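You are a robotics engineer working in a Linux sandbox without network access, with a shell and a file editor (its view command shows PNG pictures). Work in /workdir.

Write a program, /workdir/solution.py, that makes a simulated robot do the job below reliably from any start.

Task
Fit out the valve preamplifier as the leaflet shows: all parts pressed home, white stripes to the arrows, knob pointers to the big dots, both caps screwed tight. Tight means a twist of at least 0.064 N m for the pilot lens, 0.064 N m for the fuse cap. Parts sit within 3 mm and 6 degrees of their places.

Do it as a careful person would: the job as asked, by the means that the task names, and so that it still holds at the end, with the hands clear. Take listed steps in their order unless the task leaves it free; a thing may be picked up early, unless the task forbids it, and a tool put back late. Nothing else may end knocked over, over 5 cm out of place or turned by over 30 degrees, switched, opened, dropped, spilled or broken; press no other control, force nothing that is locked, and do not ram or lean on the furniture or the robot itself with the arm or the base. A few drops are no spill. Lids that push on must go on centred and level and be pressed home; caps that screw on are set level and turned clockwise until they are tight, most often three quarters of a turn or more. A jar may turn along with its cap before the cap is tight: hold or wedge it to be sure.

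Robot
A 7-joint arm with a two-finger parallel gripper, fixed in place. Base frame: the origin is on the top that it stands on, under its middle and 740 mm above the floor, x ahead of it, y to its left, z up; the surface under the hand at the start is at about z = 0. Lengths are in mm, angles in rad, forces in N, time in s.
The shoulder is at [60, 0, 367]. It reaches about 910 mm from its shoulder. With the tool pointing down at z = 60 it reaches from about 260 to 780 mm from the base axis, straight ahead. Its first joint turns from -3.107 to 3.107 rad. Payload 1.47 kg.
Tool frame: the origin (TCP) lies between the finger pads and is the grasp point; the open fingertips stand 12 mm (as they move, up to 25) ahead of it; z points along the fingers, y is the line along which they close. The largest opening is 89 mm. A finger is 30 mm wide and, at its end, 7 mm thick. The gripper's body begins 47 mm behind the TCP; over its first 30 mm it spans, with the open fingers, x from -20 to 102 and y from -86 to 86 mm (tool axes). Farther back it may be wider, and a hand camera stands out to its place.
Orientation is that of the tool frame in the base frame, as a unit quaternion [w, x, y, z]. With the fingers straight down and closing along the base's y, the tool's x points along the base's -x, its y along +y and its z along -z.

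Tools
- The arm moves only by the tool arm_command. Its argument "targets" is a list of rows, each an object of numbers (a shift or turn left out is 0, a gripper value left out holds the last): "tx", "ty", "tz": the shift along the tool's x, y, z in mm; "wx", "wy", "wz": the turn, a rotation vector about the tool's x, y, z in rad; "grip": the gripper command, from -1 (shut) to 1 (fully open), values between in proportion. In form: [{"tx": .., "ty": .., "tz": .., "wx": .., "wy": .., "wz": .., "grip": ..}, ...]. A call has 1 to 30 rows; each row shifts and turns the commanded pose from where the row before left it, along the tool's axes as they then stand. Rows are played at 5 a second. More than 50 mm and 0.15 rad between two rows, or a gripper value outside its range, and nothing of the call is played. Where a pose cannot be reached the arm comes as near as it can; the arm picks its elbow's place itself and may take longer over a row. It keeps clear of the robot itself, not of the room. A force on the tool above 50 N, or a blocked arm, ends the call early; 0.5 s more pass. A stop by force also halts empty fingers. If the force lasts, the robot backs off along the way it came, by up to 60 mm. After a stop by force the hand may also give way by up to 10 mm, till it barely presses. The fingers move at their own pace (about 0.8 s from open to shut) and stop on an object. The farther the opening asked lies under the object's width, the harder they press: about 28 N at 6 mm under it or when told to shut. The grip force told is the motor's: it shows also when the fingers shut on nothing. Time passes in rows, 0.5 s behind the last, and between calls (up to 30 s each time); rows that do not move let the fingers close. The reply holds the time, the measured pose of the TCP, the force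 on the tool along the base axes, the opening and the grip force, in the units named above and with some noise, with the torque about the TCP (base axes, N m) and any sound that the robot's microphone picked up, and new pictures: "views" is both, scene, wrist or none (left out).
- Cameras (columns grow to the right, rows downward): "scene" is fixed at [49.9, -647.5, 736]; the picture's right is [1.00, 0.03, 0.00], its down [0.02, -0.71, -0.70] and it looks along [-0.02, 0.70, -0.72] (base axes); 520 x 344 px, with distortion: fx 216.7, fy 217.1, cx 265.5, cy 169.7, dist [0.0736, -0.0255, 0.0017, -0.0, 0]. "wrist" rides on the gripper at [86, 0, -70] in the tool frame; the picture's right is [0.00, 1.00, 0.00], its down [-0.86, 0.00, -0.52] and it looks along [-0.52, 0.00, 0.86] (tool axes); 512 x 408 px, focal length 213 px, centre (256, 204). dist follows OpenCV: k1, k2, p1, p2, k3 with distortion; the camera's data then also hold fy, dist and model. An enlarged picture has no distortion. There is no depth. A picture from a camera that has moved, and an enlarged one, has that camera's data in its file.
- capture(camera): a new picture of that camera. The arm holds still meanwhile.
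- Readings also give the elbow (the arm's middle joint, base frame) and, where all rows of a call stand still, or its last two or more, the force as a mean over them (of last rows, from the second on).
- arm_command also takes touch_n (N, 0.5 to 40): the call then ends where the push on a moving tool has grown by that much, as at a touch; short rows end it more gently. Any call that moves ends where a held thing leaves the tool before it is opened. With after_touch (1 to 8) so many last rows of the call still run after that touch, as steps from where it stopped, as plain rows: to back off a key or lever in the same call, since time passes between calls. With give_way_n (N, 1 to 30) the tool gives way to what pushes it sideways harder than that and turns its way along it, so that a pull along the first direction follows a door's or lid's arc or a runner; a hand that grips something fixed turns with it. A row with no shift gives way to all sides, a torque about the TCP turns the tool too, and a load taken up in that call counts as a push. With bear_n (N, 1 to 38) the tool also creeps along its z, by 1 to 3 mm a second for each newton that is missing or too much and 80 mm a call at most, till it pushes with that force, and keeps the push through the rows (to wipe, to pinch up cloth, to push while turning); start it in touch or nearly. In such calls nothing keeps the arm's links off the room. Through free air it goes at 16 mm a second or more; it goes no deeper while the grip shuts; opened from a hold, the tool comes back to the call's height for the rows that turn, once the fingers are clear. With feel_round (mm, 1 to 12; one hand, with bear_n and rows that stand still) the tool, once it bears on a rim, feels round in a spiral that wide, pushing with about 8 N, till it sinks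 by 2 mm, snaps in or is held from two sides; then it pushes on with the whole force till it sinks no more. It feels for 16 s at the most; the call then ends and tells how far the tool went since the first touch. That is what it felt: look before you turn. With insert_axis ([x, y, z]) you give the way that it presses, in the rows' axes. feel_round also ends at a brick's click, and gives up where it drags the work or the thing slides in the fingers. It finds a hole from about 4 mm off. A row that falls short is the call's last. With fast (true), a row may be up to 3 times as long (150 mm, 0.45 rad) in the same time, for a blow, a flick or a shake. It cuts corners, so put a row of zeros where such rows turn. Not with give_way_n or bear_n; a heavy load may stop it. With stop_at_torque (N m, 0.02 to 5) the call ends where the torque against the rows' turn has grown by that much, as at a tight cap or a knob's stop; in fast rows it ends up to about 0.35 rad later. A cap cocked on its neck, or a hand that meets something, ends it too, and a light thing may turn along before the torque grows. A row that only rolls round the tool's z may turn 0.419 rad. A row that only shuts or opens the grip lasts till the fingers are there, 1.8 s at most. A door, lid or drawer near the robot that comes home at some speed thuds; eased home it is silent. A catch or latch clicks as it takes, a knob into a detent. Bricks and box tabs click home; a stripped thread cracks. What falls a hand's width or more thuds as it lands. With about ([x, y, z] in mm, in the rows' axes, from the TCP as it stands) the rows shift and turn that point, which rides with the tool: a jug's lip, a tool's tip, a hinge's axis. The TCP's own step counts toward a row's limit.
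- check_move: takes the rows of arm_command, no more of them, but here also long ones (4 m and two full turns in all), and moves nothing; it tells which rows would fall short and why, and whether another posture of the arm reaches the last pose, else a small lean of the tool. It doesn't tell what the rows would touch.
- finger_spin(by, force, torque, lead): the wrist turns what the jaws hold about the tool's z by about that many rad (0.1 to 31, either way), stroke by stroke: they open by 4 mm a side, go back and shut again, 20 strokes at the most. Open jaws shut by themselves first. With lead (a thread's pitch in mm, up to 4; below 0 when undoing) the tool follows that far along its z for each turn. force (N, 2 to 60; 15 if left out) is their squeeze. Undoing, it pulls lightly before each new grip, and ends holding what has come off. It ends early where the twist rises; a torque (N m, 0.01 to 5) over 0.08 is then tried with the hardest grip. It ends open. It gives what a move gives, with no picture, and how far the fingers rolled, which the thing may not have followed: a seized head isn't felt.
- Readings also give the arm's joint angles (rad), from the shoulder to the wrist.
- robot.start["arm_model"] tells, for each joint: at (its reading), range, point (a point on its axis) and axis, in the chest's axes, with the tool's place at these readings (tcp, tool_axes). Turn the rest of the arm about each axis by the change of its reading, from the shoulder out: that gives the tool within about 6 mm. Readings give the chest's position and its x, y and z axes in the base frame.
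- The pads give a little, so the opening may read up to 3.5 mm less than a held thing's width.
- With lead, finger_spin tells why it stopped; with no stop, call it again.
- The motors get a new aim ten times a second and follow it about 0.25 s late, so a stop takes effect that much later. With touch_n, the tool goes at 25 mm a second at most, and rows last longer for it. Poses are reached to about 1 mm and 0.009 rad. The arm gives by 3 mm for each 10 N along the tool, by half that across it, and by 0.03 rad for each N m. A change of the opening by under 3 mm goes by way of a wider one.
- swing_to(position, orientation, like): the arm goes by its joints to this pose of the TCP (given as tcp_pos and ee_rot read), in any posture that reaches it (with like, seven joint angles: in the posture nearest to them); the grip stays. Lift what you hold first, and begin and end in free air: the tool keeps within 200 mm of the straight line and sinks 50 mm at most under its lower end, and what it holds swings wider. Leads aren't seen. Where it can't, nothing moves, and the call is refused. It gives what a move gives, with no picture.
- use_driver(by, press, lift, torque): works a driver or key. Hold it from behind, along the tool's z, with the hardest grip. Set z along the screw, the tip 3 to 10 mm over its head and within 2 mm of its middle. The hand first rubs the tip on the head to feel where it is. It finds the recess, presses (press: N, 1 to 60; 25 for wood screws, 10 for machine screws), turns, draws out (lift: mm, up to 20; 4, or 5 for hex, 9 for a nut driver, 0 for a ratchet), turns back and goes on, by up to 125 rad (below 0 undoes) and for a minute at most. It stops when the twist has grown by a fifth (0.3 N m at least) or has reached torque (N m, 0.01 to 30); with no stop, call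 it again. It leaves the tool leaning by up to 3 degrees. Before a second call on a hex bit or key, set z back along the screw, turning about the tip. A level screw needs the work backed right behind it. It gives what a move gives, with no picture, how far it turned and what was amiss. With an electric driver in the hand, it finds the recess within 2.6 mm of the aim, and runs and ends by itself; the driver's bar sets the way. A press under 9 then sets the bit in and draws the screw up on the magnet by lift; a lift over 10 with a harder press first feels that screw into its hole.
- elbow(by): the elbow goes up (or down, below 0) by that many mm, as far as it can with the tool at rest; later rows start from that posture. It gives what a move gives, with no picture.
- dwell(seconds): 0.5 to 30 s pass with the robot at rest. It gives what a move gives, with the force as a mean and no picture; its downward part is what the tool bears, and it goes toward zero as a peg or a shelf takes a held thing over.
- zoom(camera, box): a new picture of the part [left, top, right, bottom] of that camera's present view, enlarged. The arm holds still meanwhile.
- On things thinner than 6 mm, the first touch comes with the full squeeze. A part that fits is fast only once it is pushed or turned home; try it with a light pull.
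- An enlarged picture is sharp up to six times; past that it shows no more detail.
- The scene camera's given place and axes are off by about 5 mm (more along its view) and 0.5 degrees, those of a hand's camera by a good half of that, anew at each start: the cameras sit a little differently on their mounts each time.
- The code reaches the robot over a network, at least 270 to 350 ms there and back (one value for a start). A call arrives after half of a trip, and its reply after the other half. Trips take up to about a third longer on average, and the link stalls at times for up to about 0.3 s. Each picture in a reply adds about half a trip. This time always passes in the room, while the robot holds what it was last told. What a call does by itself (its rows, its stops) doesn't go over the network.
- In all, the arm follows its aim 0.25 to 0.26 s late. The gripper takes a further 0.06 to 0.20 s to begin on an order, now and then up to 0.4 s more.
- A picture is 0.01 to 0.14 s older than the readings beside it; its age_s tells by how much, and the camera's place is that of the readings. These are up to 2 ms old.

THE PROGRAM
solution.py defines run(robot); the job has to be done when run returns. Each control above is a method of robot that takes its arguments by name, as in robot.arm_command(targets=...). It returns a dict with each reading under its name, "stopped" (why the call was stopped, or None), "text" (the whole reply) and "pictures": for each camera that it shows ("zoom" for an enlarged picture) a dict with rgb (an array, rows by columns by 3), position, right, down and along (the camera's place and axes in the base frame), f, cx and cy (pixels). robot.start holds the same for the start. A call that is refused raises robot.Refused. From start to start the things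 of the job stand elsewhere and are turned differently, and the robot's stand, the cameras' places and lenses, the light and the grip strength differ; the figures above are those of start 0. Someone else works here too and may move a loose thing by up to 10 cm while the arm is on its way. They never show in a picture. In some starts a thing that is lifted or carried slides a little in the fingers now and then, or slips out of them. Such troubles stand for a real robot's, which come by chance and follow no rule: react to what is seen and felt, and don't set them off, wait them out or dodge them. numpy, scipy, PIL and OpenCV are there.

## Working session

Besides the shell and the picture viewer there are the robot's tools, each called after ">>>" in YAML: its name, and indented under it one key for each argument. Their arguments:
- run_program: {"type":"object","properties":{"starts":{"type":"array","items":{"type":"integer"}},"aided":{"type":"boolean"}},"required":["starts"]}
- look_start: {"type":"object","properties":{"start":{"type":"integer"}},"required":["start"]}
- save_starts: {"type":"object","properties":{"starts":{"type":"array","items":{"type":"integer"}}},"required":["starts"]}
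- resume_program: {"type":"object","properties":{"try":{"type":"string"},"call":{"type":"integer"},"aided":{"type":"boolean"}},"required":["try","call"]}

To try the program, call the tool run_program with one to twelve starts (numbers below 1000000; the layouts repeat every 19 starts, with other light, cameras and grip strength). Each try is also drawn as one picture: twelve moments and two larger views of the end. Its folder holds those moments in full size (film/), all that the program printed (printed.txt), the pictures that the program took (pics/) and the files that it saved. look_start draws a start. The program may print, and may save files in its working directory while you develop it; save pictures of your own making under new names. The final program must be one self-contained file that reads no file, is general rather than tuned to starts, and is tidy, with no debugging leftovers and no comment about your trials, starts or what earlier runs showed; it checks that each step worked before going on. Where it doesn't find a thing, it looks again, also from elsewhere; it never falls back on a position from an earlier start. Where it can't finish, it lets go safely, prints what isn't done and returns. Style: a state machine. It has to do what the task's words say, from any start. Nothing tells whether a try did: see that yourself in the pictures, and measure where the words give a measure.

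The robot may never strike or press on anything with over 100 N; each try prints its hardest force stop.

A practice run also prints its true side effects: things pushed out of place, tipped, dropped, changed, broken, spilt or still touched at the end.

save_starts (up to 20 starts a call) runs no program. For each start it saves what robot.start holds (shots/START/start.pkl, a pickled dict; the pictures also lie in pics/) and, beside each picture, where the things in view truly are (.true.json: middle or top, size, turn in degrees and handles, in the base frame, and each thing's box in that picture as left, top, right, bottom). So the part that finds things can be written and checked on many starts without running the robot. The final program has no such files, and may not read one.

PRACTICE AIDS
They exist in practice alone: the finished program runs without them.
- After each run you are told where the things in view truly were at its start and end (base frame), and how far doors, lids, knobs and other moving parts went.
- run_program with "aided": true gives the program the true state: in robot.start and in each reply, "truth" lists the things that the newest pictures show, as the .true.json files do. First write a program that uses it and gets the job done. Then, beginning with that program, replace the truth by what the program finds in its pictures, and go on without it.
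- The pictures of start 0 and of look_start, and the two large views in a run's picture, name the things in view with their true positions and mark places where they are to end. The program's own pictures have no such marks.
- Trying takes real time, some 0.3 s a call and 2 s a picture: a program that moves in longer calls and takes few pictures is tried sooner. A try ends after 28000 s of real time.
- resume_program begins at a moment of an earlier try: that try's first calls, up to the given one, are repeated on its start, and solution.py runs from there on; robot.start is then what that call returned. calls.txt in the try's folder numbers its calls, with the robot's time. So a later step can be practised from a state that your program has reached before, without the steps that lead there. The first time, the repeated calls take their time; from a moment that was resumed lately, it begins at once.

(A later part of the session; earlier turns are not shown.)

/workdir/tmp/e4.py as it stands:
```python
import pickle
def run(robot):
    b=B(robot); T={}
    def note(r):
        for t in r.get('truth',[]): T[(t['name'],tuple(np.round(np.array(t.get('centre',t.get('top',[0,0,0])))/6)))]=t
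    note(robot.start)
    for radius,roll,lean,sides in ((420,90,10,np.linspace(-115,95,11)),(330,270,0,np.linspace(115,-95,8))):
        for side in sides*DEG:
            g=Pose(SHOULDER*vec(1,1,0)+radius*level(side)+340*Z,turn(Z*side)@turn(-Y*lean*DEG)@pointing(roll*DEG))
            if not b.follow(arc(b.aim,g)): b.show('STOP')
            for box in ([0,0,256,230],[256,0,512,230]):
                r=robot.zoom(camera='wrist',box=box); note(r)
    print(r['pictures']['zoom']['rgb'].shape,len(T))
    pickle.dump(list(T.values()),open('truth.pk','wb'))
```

>>> run_program:
  starts: [29,30,31,32,33,34,35,36,37]
  aided: true

```text
start 29: the program ran to its end; ended at 73 s after 59 calls; force stops 0; side effects: none; picture: runs/014_start29/film.png
truly, at the start (base frame, mm): preamplifier chassis middle [386.0, 128.0, 56.0], turned -43.0 degrees; short glass valve middle [763.0, 120.0, 39.0], turned -107.0 degrees; short glass valve middle [636.0, 108.0, 39.0], turned -110.0 degrees; short glass valve middle [435.0, 470.0, 39.0], turned 146.0 degrees; tall glass valve middle [688.0, 281.0, 59.0], turned -155.0 degrees; tall glass valve middle [751.0, 250.0, 19.0], turned 120.0 degrees; rectifier glass valve middle [473.0, 364.0, 47.0], turned -86.0 degrees; input transformer middle [497.0, 222.0, 35.0], turned -54.0 degrees; output transformer middle [376.0, 411.0, 35.0], turned 74.0 degrees; valve shield middle [259.0, -168.0, 43.0], turned -72.0 degrees; valve shield middle [283.0, -311.0, 43.0], turned 52.0 degrees; valve shield middle [144.0, -312.0, 43.0], turned -179.0 degrees; pointer knob middle [479.0, -70.0, 10.0], turned -71.0 degrees; pointer knob middle [414.0, -124.0, 10.0], turned -154.0 degrees; pointer knob middle [355.0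, -75.0, 10.0], turned -108.0 degrees; pointer knob middle [339.0, -145.0, 10.0], turned -47.0 degrees
truly, at the end (base frame, mm): preamplifier chassis middle [386.0, 128.0, 56.0], turned -43.0 degrees; cartridge fuse middle [164.0, -89.0, 16.0], turned 15.0 degrees; short glass valve middle [763.0, 120.0, 39.0], turned -107.0 degrees; short glass valve middle [636.0, 108.0, 39.0], turned -110.0 degrees; short glass valve middle [435.0, 470.0, 39.0], turned 146.0 degrees; tall glass valve middle [688.0, 281.0, 59.0], turned -155.0 degrees; tall glass valve middle [751.0, 250.0, 19.0], turned 120.0 degrees; rectifier glass valve middle [473.0, 364.0, 47.0], turned -86.0 degrees; input transformer middle [497.0, 222.0, 35.0], turned -54.0 degrees; output transformer middle [376.0, 411.0, 35.0], turned 74.0 degrees; valve shield middle [259.0, -168.0, 43.0], turned -72.0 degrees; valve shield middle [283.0, -311.0, 43.0], turned 52.0 degrees; valve shield middle [144.0, -312.0, 43.0], turned -179.0 degrees; pointer knob middle [479.0, -70.0, 10.0], turned -71.0 degrees; pointer knob middle [414.0, -124.0, 10.0], turned -154.0 degrees; pointer knob middle [355.0, -75.0, 10.0], turned -108.0 degrees
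(408, 512, 3) 17

start 30: the program ran to its end; ended at 75 s after 60 calls; force stops 0; side effects: none; picture: runs/014_start30/film.png
truly, at the start (base frame, mm): preamplifier chassis middle [258.0, 298.0, 56.0], turned -93.0 degrees; short glass valve middle [-4.0, 377.0, 39.0], turned 32.0 degrees; short glass valve middle [88.0, 667.0, 39.0], turned 171.0 degrees; short glass valve middle [456.0, 649.0, 39.0], turned 112.0 degrees; tall glass valve middle [338.0, 635.0, 59.0], turned -110.0 degrees; tall glass valve middle [111.0, 514.0, 18.0], turned -76.0 degrees; rectifier glass valve middle [438.0, 447.0, 47.0], turned -152.0 degrees; input transformer middle [23.0, 599.0, 35.0], turned -23.0 degrees; output transformer middle [509.0, 552.0, 35.0], turned -122.0 degrees; valve shield middle [508.0, 14.0, 43.0], turned 172.0 degrees; valve shield middle [437.0, 86.0, 43.0], turned 113.0 degrees; valve shield middle [374.0, -170.0, 43.0], turned 48.0 degrees; pointer knob middle [404.0, 228.0, 10.0], turned 65.0 degrees; pointer knob middle [436.0, 301.0, 10.0], turned -116.0 degrees; pointer knob middle [314.0, 89.0, 10.0], turned 138.0 degrees; pointer knob middle [455.0, -127.0, 10.0], turned -125.0 degrees
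truly, at the end (base frame, mm): preamplifier chassis middle [258.0, 298.0, 56.0], turned -93.0 degrees; cartridge fuse middle [162.0, 46.0, 16.0], turned 79.0 degrees; short glass valve middle [-4.0, 377.0, 39.0], turned 32.0 degrees; short glass valve middle [88.0, 667.0, 39.0], turned 171.0 degrees; short glass valve middle [456.0, 649.0, 39.0], turned 112.0 degrees; tall glass valve middle [338.0, 635.0, 59.0], turned -110.0 degrees; tall glass valve middle [111.0, 514.0, 18.0], turned -76.0 degrees; rectifier glass valve middle [438.0, 447.0, 47.0], turned -152.0 degrees; input transformer middle [23.0, 599.0, 35.0], turned -23.0 degrees; output transformer middle [509.0, 552.0, 35.0], turned -122.0 degrees; valve shield middle [508.0, 14.0, 43.0], turned 172.0 degrees; valve shield middle [437.0, 86.0, 43.0], turned 113.0 degrees; valve shield middle [374.0, -170.0, 43.0], turned 48.0 degrees; pointer knob middle [404.0, 228.0, 10.0], turned 65.0 degrees; pointer knob middle [436.0, 301.0, 10.0], turned -116.0 degrees; pointer knob middle [314.0, 89.0, 10.0], turned 138.0 degrees
(408, 512, 3) 17

start 31: the program ran to its end; ended at 79 s after 59 calls; force stops 0; side effects: none; picture: runs/014_start31/film.png
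truly, at the start (base frame, mm): preamplifier chassis middle [275.0, 190.0, 56.0], turned -90.0 degrees; cartridge fuse middle [174.0, -61.0, 16.0], turned 116.0 degrees; short glass valve middle [72.0, 346.0, 39.0], turned 28.0 degrees; short glass valve middle [112.0, 614.0, 39.0], turned 40.0 degrees; short glass valve middle [420.0, 590.0, 39.0], turned -84.0 degrees; tall glass valve middle [194.0, 635.0, 21.0], turned 24.0 degrees; tall glass valve middle [150.0, 398.0, 19.0], turned 5.0 degrees; rectifier glass valve middle [413.0, 482.0, 47.0], turned -63.0 degrees; input transformer middle [431.0, 331.0, 35.0], turned 70.0 degrees; output transformer middle [503.0, 448.0, 35.0], turned 148.0 degrees; valve shield middle [322.0, -46.0, 43.0], turned -164.0 degrees; valve shield middle [423.0, 224.0, 43.0], turned 71.0 degrees; valve shield middle [379.0, -189.0, 43.0], turned 113.0 degrees; pointer knob middle [414.0, 41.0, 10.0], turned -76.0 degrees; pointer knob middle [427.0, -40.0, 10.0], turned -175.0 degrees; pointer knob middle [390.0, -100.0, 10.0], turned 94.0 degrees
truly, at the end (base frame, mm): preamplifier chassis middle [275.0, 190.0, 56.0], turned -90.0 degrees; cartridge fuse middle [174.0, -61.0, 16.0], turned 116.0 degrees; short glass valve middle [72.0, 346.0, 39.0], turned 28.0 degrees; short glass valve middle [112.0, 614.0, 39.0], turned 40.0 degrees; short glass valve middle [420.0, 590.0, 39.0], turned -84.0 degrees; tall glass valve middle [194.0, 635.0, 21.0], turned 24.0 degrees; tall glass valve middle [150.0, 398.0, 19.0], turned 5.0 degrees; rectifier glass valve middle [413.0, 482.0, 47.0], turned -63.0 degrees; input transformer middle [431.0, 331.0, 35.0], turned 70.0 degrees; output transformer middle [503.0, 448.0,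 35.0], turned 148.0 degrees; valve shield middle [322.0, -46.0, 43.0], turned -164.0 degrees; valve shield middle [423.0, 224.0, 43.0], turned 71.0 degrees; valve shield middle [379.0, -189.0, 43.0], turned 113.0 degrees; pointer knob middle [414.0, 41.0, 10.0], turned -76.0 degrees; pointer knob middle [427.0, -40.0, 10.0], turned -175.0 degrees; pointer knob middle [390.0, -100.0, 10.0], turned 94.0 degrees
(408, 512, 3) 16

start 32: the program ran to its end; ended at 74 s after 59 calls; force stops 0; side effects: none; picture: runs/014_start32/film.png
truly, at the start (base frame, mm): preamplifier chassis middle [275.0, 340.0, 56.0], turned -90.0 degrees; short glass valve middle [415.0, 702.0, 39.0], turned -38.0 degrees; short glass valve middle [35.0, 378.0, 39.0], turned -144.0 degrees; short glass valve middle [421.0, 575.0, 39.0], turned -105.0 degrees; tall glass valve middle [119.0, 627.0, 18.0], turned -104.0 degrees; tall glass valve middle [443.0, 430.0, 19.0], turned -178.0 degrees; rectifier glass valve middle [123.0, 738.0, 47.0], turned -150.0 degrees; input transformer middle [499.0, 611.0, 35.0], turned -34.0 degrees; output transformer middle [191.0, 738.0, 35.0], turned -10.0 degrees; valve shield middle [431.0, 174.0, 43.0], turned -144.0 degrees; valve shield middle [270.0, -128.0, 43.0], turned -80.0 degrees; valve shield middle [247.0, -51.0, 43.0], turned -145.0 degrees; pointer knob middle [113.0, 349.0, 10.0], turned 98.0 degrees; pointer knob middle [416.0, 101.0, 10.0], turned -74.0 degrees; pointer knob middle [331.0, -55.0, 10.0], turned 134.0 degrees; pointer knob middle [373.0, 0.0, 10.0], turned -156.0 degrees
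truly, at the end (base frame, mm): preamplifier chassis middle [275.0, 340.0, 56.0], turned -90.0 degrees; short glass valve middle [415.0, 702.0, 39.0], turned -38.0 degrees; short glass valve middle [35.0, 378.0, 39.0], turned -144.0 degrees; short glass valve middle [421.0, 575.0, 39.0], turned -105.0 degrees; tall glass valve middle [119.0, 627.0, 18.0], turned -104.0 degrees; tall glass valve middle [443.0, 430.0, 19.0], turned -178.0 degrees; rectifier glass valve middle [123.0, 738.0, 47.0], turned -150.0 degrees; input transformer middle [499.0, 611.0, 35.0], turned -34.0 degrees; output transformer middle [191.0, 738.0, 35.0], turned -10.0 degrees; valve shield middle [431.0, 174.0, 43.0], turned -144.0 degrees; valve shield middle [270.0, -128.0, 43.0], turned -80.0 degrees; valve shield middle [247.0, -51.0, 43.0], turned -145.0 degrees; pointer knob middle [113.0, 349.0, 10.0], turned 98.0 degrees; pointer knob middle [416.0, 101.0, 10.0], turned -74.0 degrees; pointer knob middle [331.0, -55.0, 10.0], turned 134.0 degrees; pointer knob middle [373.0, 0.0, 10.0], turned -156.0 degrees
(408, 512, 3) 17

start 33: the program ran to its end; ended at 80 s after 60 calls; force stops 0; side effects: none; picture: runs/014_start33/film.png
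truly, at the start (base frame, mm): preamplifier chassis middle [275.0, 390.0, 56.0], turned -90.0 degrees; cartridge fuse middle [198.0, 116.0, 16.0], turned 94.0 degrees; short glass valve middle [48.0, 720.0, 39.0], turned 147.0 degrees; short glass valve middle [122.0, 387.0, 39.0], turned 45.0 degrees; short glass valve middle [114.0, 745.0, 39.0], turned -109.0 degrees; tall glass valve middle [433.0, 630.0, 19.0], turned 147.0 degrees; tall glass valve middle [92.0, 464.0, 19.0], turned 94.0 degrees; rectifier glass valve middle [109.0, 617.0, 47.0], turned -55.0 degrees; input transformer middle [270.0, 615.0, 41.0], turned -60.0 degrees; output transformer middle [427.0, 342.0, 35.0], turned 87.0 degrees; valve shield middle [293.0, 113.0, 43.0], turned 133.0 degrees; valve shield middle [534.0, 50.0, 43.0], turned 147.0 degrees; valve shield middle [466.0, 20.0, 43.0], turned -96.0 degrees; pointer knob middle [282.0, 2.0, 10.0], turned 167.0 degrees; pointer knob middle [359.0, 37.0, 10.0], turned 72.0 degrees; pointer knob middle [356.0, -55.0, 10.0], turned 110.0 degrees
truly, at the end (base frame, mm): preamplifier chassis middle [275.0, 390.0, 56.0], turned -90.0 degrees; short glass valve middle [48.0, 720.0, 39.0], turned 147.0 degrees; short glass valve middle [122.0, 387.0, 39.0], turned 45.0 degrees; short glass valve middle [114.0, 745.0, 39.0], turned -109.0 degrees; tall glass valve middle [433.0, 630.0, 19.0], turned 147.0 degrees; tall glass valve middle [92.0, 464.0, 19.0], turned 94.0 degrees; rectifier glass valve middle [109.0, 617.0, 47.0], turned -55.0 degrees; input transformer middle [270.0, 615.0, 41.0], turned -60.0 degrees; output transformer middle [427.0, 342.0, 35.0], turned 87.0 degrees; valve shield middle [293.0, 113.0, 43.0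], turned 133.0 degrees; valve shield middle [534.0, 50.0, 43.0], turned 147.0 degrees; valve shield middle [466.0, 20.0, 43.0], turned -96.0 degrees; pointer knob middle [282.0, 2.0, 10.0], turned 167.0 degrees; pointer knob middle [359.0, 37.0, 10.0], turned 72.0 degrees; pointer knob middle [356.0, -55.0, 10.0], turned 110.0 degrees; pointer knob middle [384.0, 96.0, 10.0], turned 50.0 degrees
(408, 512, 3) 16

start 34: the program ran to its end; ended at 67 s after 58 calls; force stops 0; side effects: none; picture: runs/014_start34/film.png
truly, at the start (base frame, mm): preamplifier chassis middle [390.0, -275.0, 56.0], turned 180.0 degrees; cartridge fuse middle [249.0, -114.0, 16.0], turned -27.0 degrees; short glass valve middle [633.0, -18.0, 39.0], turned 127.0 degrees; short glass valve middle [603.0, -122.0, 39.0], turned 116.0 degrees; short glass valve middle [371.0, -70.0, 39.0], turned -172.0 degrees; tall glass valve middle [695.0, -398.0, 19.0], turned -76.0 degrees; tall glass valve middle [448.0, -47.0, 19.0], turned 126.0 degrees; rectifier glass valve middle [702.0, -489.0, 47.0], turned -75.0 degrees; input transformer middle [760.0, -122.0, 35.0], turned -139.0 degrees; output transformer middle [594.0, -426.0, 18.0], turned -3.0 degrees; valve shield middle [-17.0, -386.0, 43.0], turned -177.0 degrees; valve shield middle [59.0, -461.0, 43.0], turned 101.0 degrees; valve shield middle [65.0, -206.0, 43.0], turned -118.0 degrees; pointer knob middle [-14.0, -454.0, 10.0], turned -142.0 degrees; pointer knob middle [186.0, -364.0, 10.0], turned -161.0 degrees; pointer knob middle [151.0, -482.0, 10.0], turned 98.0 degrees
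truly, at the end (base frame, mm): preamplifier chassis middle [390.0, -275.0, 56.0], turned 180.0 degrees; short glass valve middle [633.0, -18.0, 39.0], turned 127.0 degrees; short glass valve middle [603.0, -122.0, 39.0], turned 116.0 degrees; short glass valve middle [371.0, -70.0, 39.0], turned -172.0 degrees; tall glass valve middle [695.0, -398.0, 19.0], turned -76.0 degrees; tall glass valve middle [448.0, -47.0, 19.0], turned 126.0 degrees; rectifier glass valve middle [702.0, -489.0, 47.0], turned -75.0 degrees; input transformer middle [760.0, -122.0, 35.0], turned -139.0 degrees; output transformer middle [594.0, -426.0, 18.0], turned -3.0 degrees; valve shield middle [-17.0, -386.0, 43.0], turned -177.0 degrees; valve shield middle [59.0, -461.0, 43.0], turned 101.0 degrees; valve shield middle [65.0, -206.0, 43.0], turned -118.0 degrees; pointer knob middle [-14.0, -454.0, 10.0], turned -142.0 degrees; pointer knob middle [186.0, -364.0, 10.0], turned -161.0 degrees; pointer knob middle [151.0, -482.0, 10.0], turned 98.0 degrees; pointer knob middle [402.0, -417.0, 10.0], turned 180.0 degrees
(408, 512, 3) 16

start 35: the program ran to its end; ended at 67 s after 58 calls; force stops 0; side effects: none; picture: runs/014_start35/film.png
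truly, at the start (base frame, mm): preamplifier chassis middle [470.0, 81.0, 56.0], turned -135.0 degrees; short glass valve middle [423.0, 412.0, 39.0], turned -105.0 degrees; short glass valve middle [641.0, 490.0, 39.0], turned -80.0 degrees; short glass valve middle [423.0, 273.0, 39.0], turned 31.0 degrees; tall glass valve middle [739.0, 180.0, 19.0], turned -35.0 degrees; tall glass valve middle [611.0, 6.0, 19.0], turned -6.0 degrees; rectifier glass valve middle [402.0, 341.0, 47.0], turned -91.0 degrees; input transformer middle [864.0, 186.0, 35.0], turned 156.0 degrees; output transformer middle [702.0, 413.0, 35.0], turned 122.0 degrees; valve shield middle [315.0, -385.0, 43.0], turned 123.0 degrees; valve shield middle [359.0, -150.0, 43.0], turned -129.0 degrees; valve shield middle [134.0, -170.0, 43.0], turned -48.0 degrees; pointer knob middle [370.0, 247.0, 10.0], turned 152.0 degrees; pointer knob middle [262.0, -171.0, 10.0], turned 47.0 degrees; pointer knob middle [452.0, -271.0, 10.0], turned 83.0 degrees; pointer knob middle [200.0, -137.0, 10.0], turned 108.0 degrees
truly, at the end (base frame, mm): preamplifier chassis middle [470.0, 81.0, 56.0], turned -135.0 degrees; short glass valve middle [423.0, 412.0, 39.0], turned -105.0 degrees; short glass valve middle [641.0, 490.0, 39.0], turned -80.0 degrees; short glass valve middle [423.0, 273.0, 39.0], turned 31.0 degrees; tall glass valve middle [739.0, 180.0, 19.0], turned -35.0 degrees; tall glass valve middle [611.0, 6.0, 19.0], turned -6.0 degrees; rectifier glass valve middle [402.0, 341.0, 47.0], turned -91.0 degrees; input transformer middle [864.0, 186.0, 35.0], turned 156.0 degrees; output transformer middle [702.0, 413.0, 35.0], turned 122.0 degrees; valve shield middle [315.0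, -385.0, 43.0], turned 123.0 degrees; valve shield middle [359.0, -150.0, 43.0], turned -129.0 degrees; valve shield middle [134.0, -170.0, 43.0], turned -48.0 degrees; pointer knob middle [370.0, 247.0, 10.0], turned 152.0 degrees; pointer knob middle [262.0, -171.0, 10.0], turned 47.0 degrees; pointer knob middle [452.0, -271.0, 10.0], turned 83.0 degrees; pointer knob middle [200.0, -137.0, 10.0], turned 108.0 degrees
(408, 512, 3) 17

start 36: the program ran to its end; ended at 75 s after 60 calls; force stops 0; side effects: none; picture: runs/014_start36/film.png
truly, at the start (base frame, mm): preamplifier chassis middle [138.0, 377.0, 56.0], turned 13.0 degrees; short glass valve middle [403.0, 704.0, 39.0], turned 67.0 degrees; short glass valve middle [77.0, 561.0, 39.0], turned -102.0 degrees; short glass valve middle [341.0, 567.0, 24.0], turned -160.0 degrees; tall glass valve middle [445.0, 469.0, 19.0], turned -150.0 degrees; tall glass valve middle [267.0, 560.0, 18.0], turned -90.0 degrees; rectifier glass valve middle [483.0, 681.0, 47.0], turned 107.0 degrees; input transformer middle [404.0, 609.0, 35.0], turned -11.0 degrees; output transformer middle [367.0, 479.0, 35.0], turned 102.0 degrees; valve shield middle [434.0, 257.0, 43.0], turned -56.0 degrees; valve shield middle [384.0, 130.0, 43.0], turned -144.0 degrees; valve shield middle [275.0, 72.0, 43.0], turned -143.0 degrees; pointer knob middle [360.0, -25.0, 10.0], turned 173.0 degrees; pointer knob middle [288.0, -20.0, 10.0], turned -51.0 degrees; pointer knob middle [469.0, 121.0, 10.0], turned 135.0 degrees; pointer knob middle [532.0, 90.0, 10.0], turned -8.0 degrees
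truly, at the end (base frame, mm): preamplifier chassis middle [138.0, 377.0, 56.0], turned 13.0 degrees; short glass valve middle [403.0, 704.0, 39.0], turned 67.0 degrees; short glass valve middle [77.0, 561.0, 39.0], turned -102.0 degrees; short glass valve middle [341.0, 567.0, 24.0], turned -160.0 degrees; tall glass valve middle [445.0, 469.0, 19.0], turned -150.0 degrees; tall glass valve middle [267.0, 560.0, 18.0], turned -90.0 degrees; rectifier glass valve middle [483.0, 681.0, 47.0], turned 107.0 degrees; input transformer middle [404.0, 609.0, 35.0], turned -11.0 degrees; output transformer middle [367.0, 479.0, 35.0], turned 102.0 degrees; valve shield middle [434.0, 257.0, 43.0], turned -56.0 degrees; valve shield middle [384.0, 130.0, 43.0], turned -144.0 degrees; valve shield middle [275.0, 72.0, 43.0], turned -143.0 degrees; pointer knob middle [360.0, -25.0, 10.0], turned 173.0 degrees; pointer knob middle [288.0, -20.0, 10.0], turned -51.0 degrees; pointer knob middle [469.0, 121.0, 10.0], turned 135.0 degrees; pointer knob middle [532.0, 90.0, 10.0], turned -8.0 degrees
(408, 512, 3) 17

start 37: the program ran to its end; ended at 72 s after 60 calls; force stops 0; side effects: none; picture: runs/014_start37/film.png
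truly, at the start (base frame, mm): preamplifier chassis middle [415.0, 163.0, 56.0], turned -44.0 degrees; cartridge fuse middle [256.0, 58.0, 16.0], turned 12.0 degrees; short glass valve middle [800.0, 306.0, 19.0], turned -48.0 degrees; short glass valve middle [538.0, 356.0, 39.0], turned 13.0 degrees; short glass valve middle [676.0, 373.0, 39.0], turned 26.0 degrees; tall glass valve middle [726.0, 141.0, 19.0], turned -61.0 degrees; tall glass valve middle [639.0, 160.0, 59.0], turned -95.0 degrees; rectifier glass valve middle [804.0, 195.0, 16.0], turned 45.0 degrees; input transformer middle [479.0, 397.0, 35.0], turned -31.0 degrees; output transformer middle [585.0, 299.0, 41.0], turned -150.0 degrees; valve shield middle [326.0, 8.0, 43.0], turned 136.0 degrees; valve shield middle [177.0, -249.0, 43.0], turned 139.0 degrees; valve shield middle [194.0, -108.0, 43.0], turned -58.0 degrees; pointer knob middle [351.0, -47.0, 10.0], turned 172.0 degrees; pointer knob middle [283.0, -149.0, 10.0], turned -43.0 degrees; pointer knob middle [531.0, -42.0, 10.0], turned 177.0 degrees
truly, at the end (base frame, mm): preamplifier chassis middle [415.0, 163.0, 56.0], turned -44.0 degrees; short glass valve middle [800.0, 306.0, 19.0], turned -48.0 degrees; short glass valve middle [538.0, 356.0, 39.0], turned 13.0 degrees; short glass valve middle [676.0, 373.0, 39.0], turned 26.0 degrees; tall glass valve middle [726.0, 141.0, 19.0], turned -61.0 degrees; tall glass valve middle [639.0, 160.0, 59.0], turned -95.0 degrees; rectifier glass valve middle [804.0, 195.0, 16.0], turned 45.0 degrees; input transformer middle [479.0, 397.0, 35.0], turned -31.0 degrees; output transformer middle [585.0, 299.0, 41.0], turned -150.0 degrees; valve shield middle [326.0, 8.0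, 43.0], turned 136.0 degrees; valve shield middle [177.0, -249.0, 43.0], turned 139.0 degrees; valve shield middle [194.0, -108.0, 43.0], turned -58.0 degrees; pointer knob middle [351.0, -47.0, 10.0], turned 172.0 degrees; pointer knob middle [283.0, -149.0, 10.0], turned -43.0 degrees; pointer knob middle [531.0, -42.0, 10.0], turned 177.0 degrees; pointer knob middle [293.0, -216.0, 10.0], turned 141.0 degrees
(408, 512, 3) 16
```

```bash
cd /workdir; cat runs/013_start19/pics/0[01]*zoom.json | head -c 900; python3 - <<'E'
import cv2,glob,numpy as np
f=sorted(glob.glob('runs/013_start27/pics/*zoom.png'))
g=lambda i:(255*(i/255.)**.7).astype(np.uint8)
ims=[cv2.resize(g(cv2.imread(x)),None,fx=.62,fy=.62,interpolation=cv2.INTER_AREA) for x in f]
ims=ims[2:]
cv2.imwrite('tmp/a.png',np.vstack([np.hstack(ims[i:i+6]) for i in range(0,36,6)]))
E
```

```text
{"position": [-190.7, -331.7, 409.3], "right": [0.4193, 0.8909, -0.1743], "down": [0.8129, -0.283, 0.509], "along": [0.4042, -0.3552, -0.8429], "f": 377.9, "cx": 454.1, "cy": 361.9, "age_s": 0.037}{"position": [-190.7, -331.8, 409.3], "right": [0.4189, 0.8911, -0.1742], "down": [0.8131, -0.2827, 0.5089], "along": [0.4043, -0.3549, -0.843], "f": 377.9, "cx": 57.9, "cy": 361.9, "age_s": 0.024}{"position": [-56.3, -399.1, 408.5], "right": [0.0678, 0.9825, -0.1734], "down": [0.858, 0.0312, 0.5126], "along": [0.5091, -0.1836, -0.8409], "f": 377.9, "cx": 454.1, "cy": 361.9, "age_s": 0.042}{"position": [-56.0, -399.0, 408.5], "right": [0.0682, 0.9825, -0.1735], "down": [0.8579, 0.031, 0.5129], "along": [0.5093, -0.1839, -0.8408], "f": 377.9, "cx": 57.9, "cy": 361.9, "age_s": 0.049}{"position": [95.7, -414.6, 409.1], "right": [-0.2872, 0.9428, -0.1698], "down": [0.7922, 0.3334, 0.5112], "along":
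```

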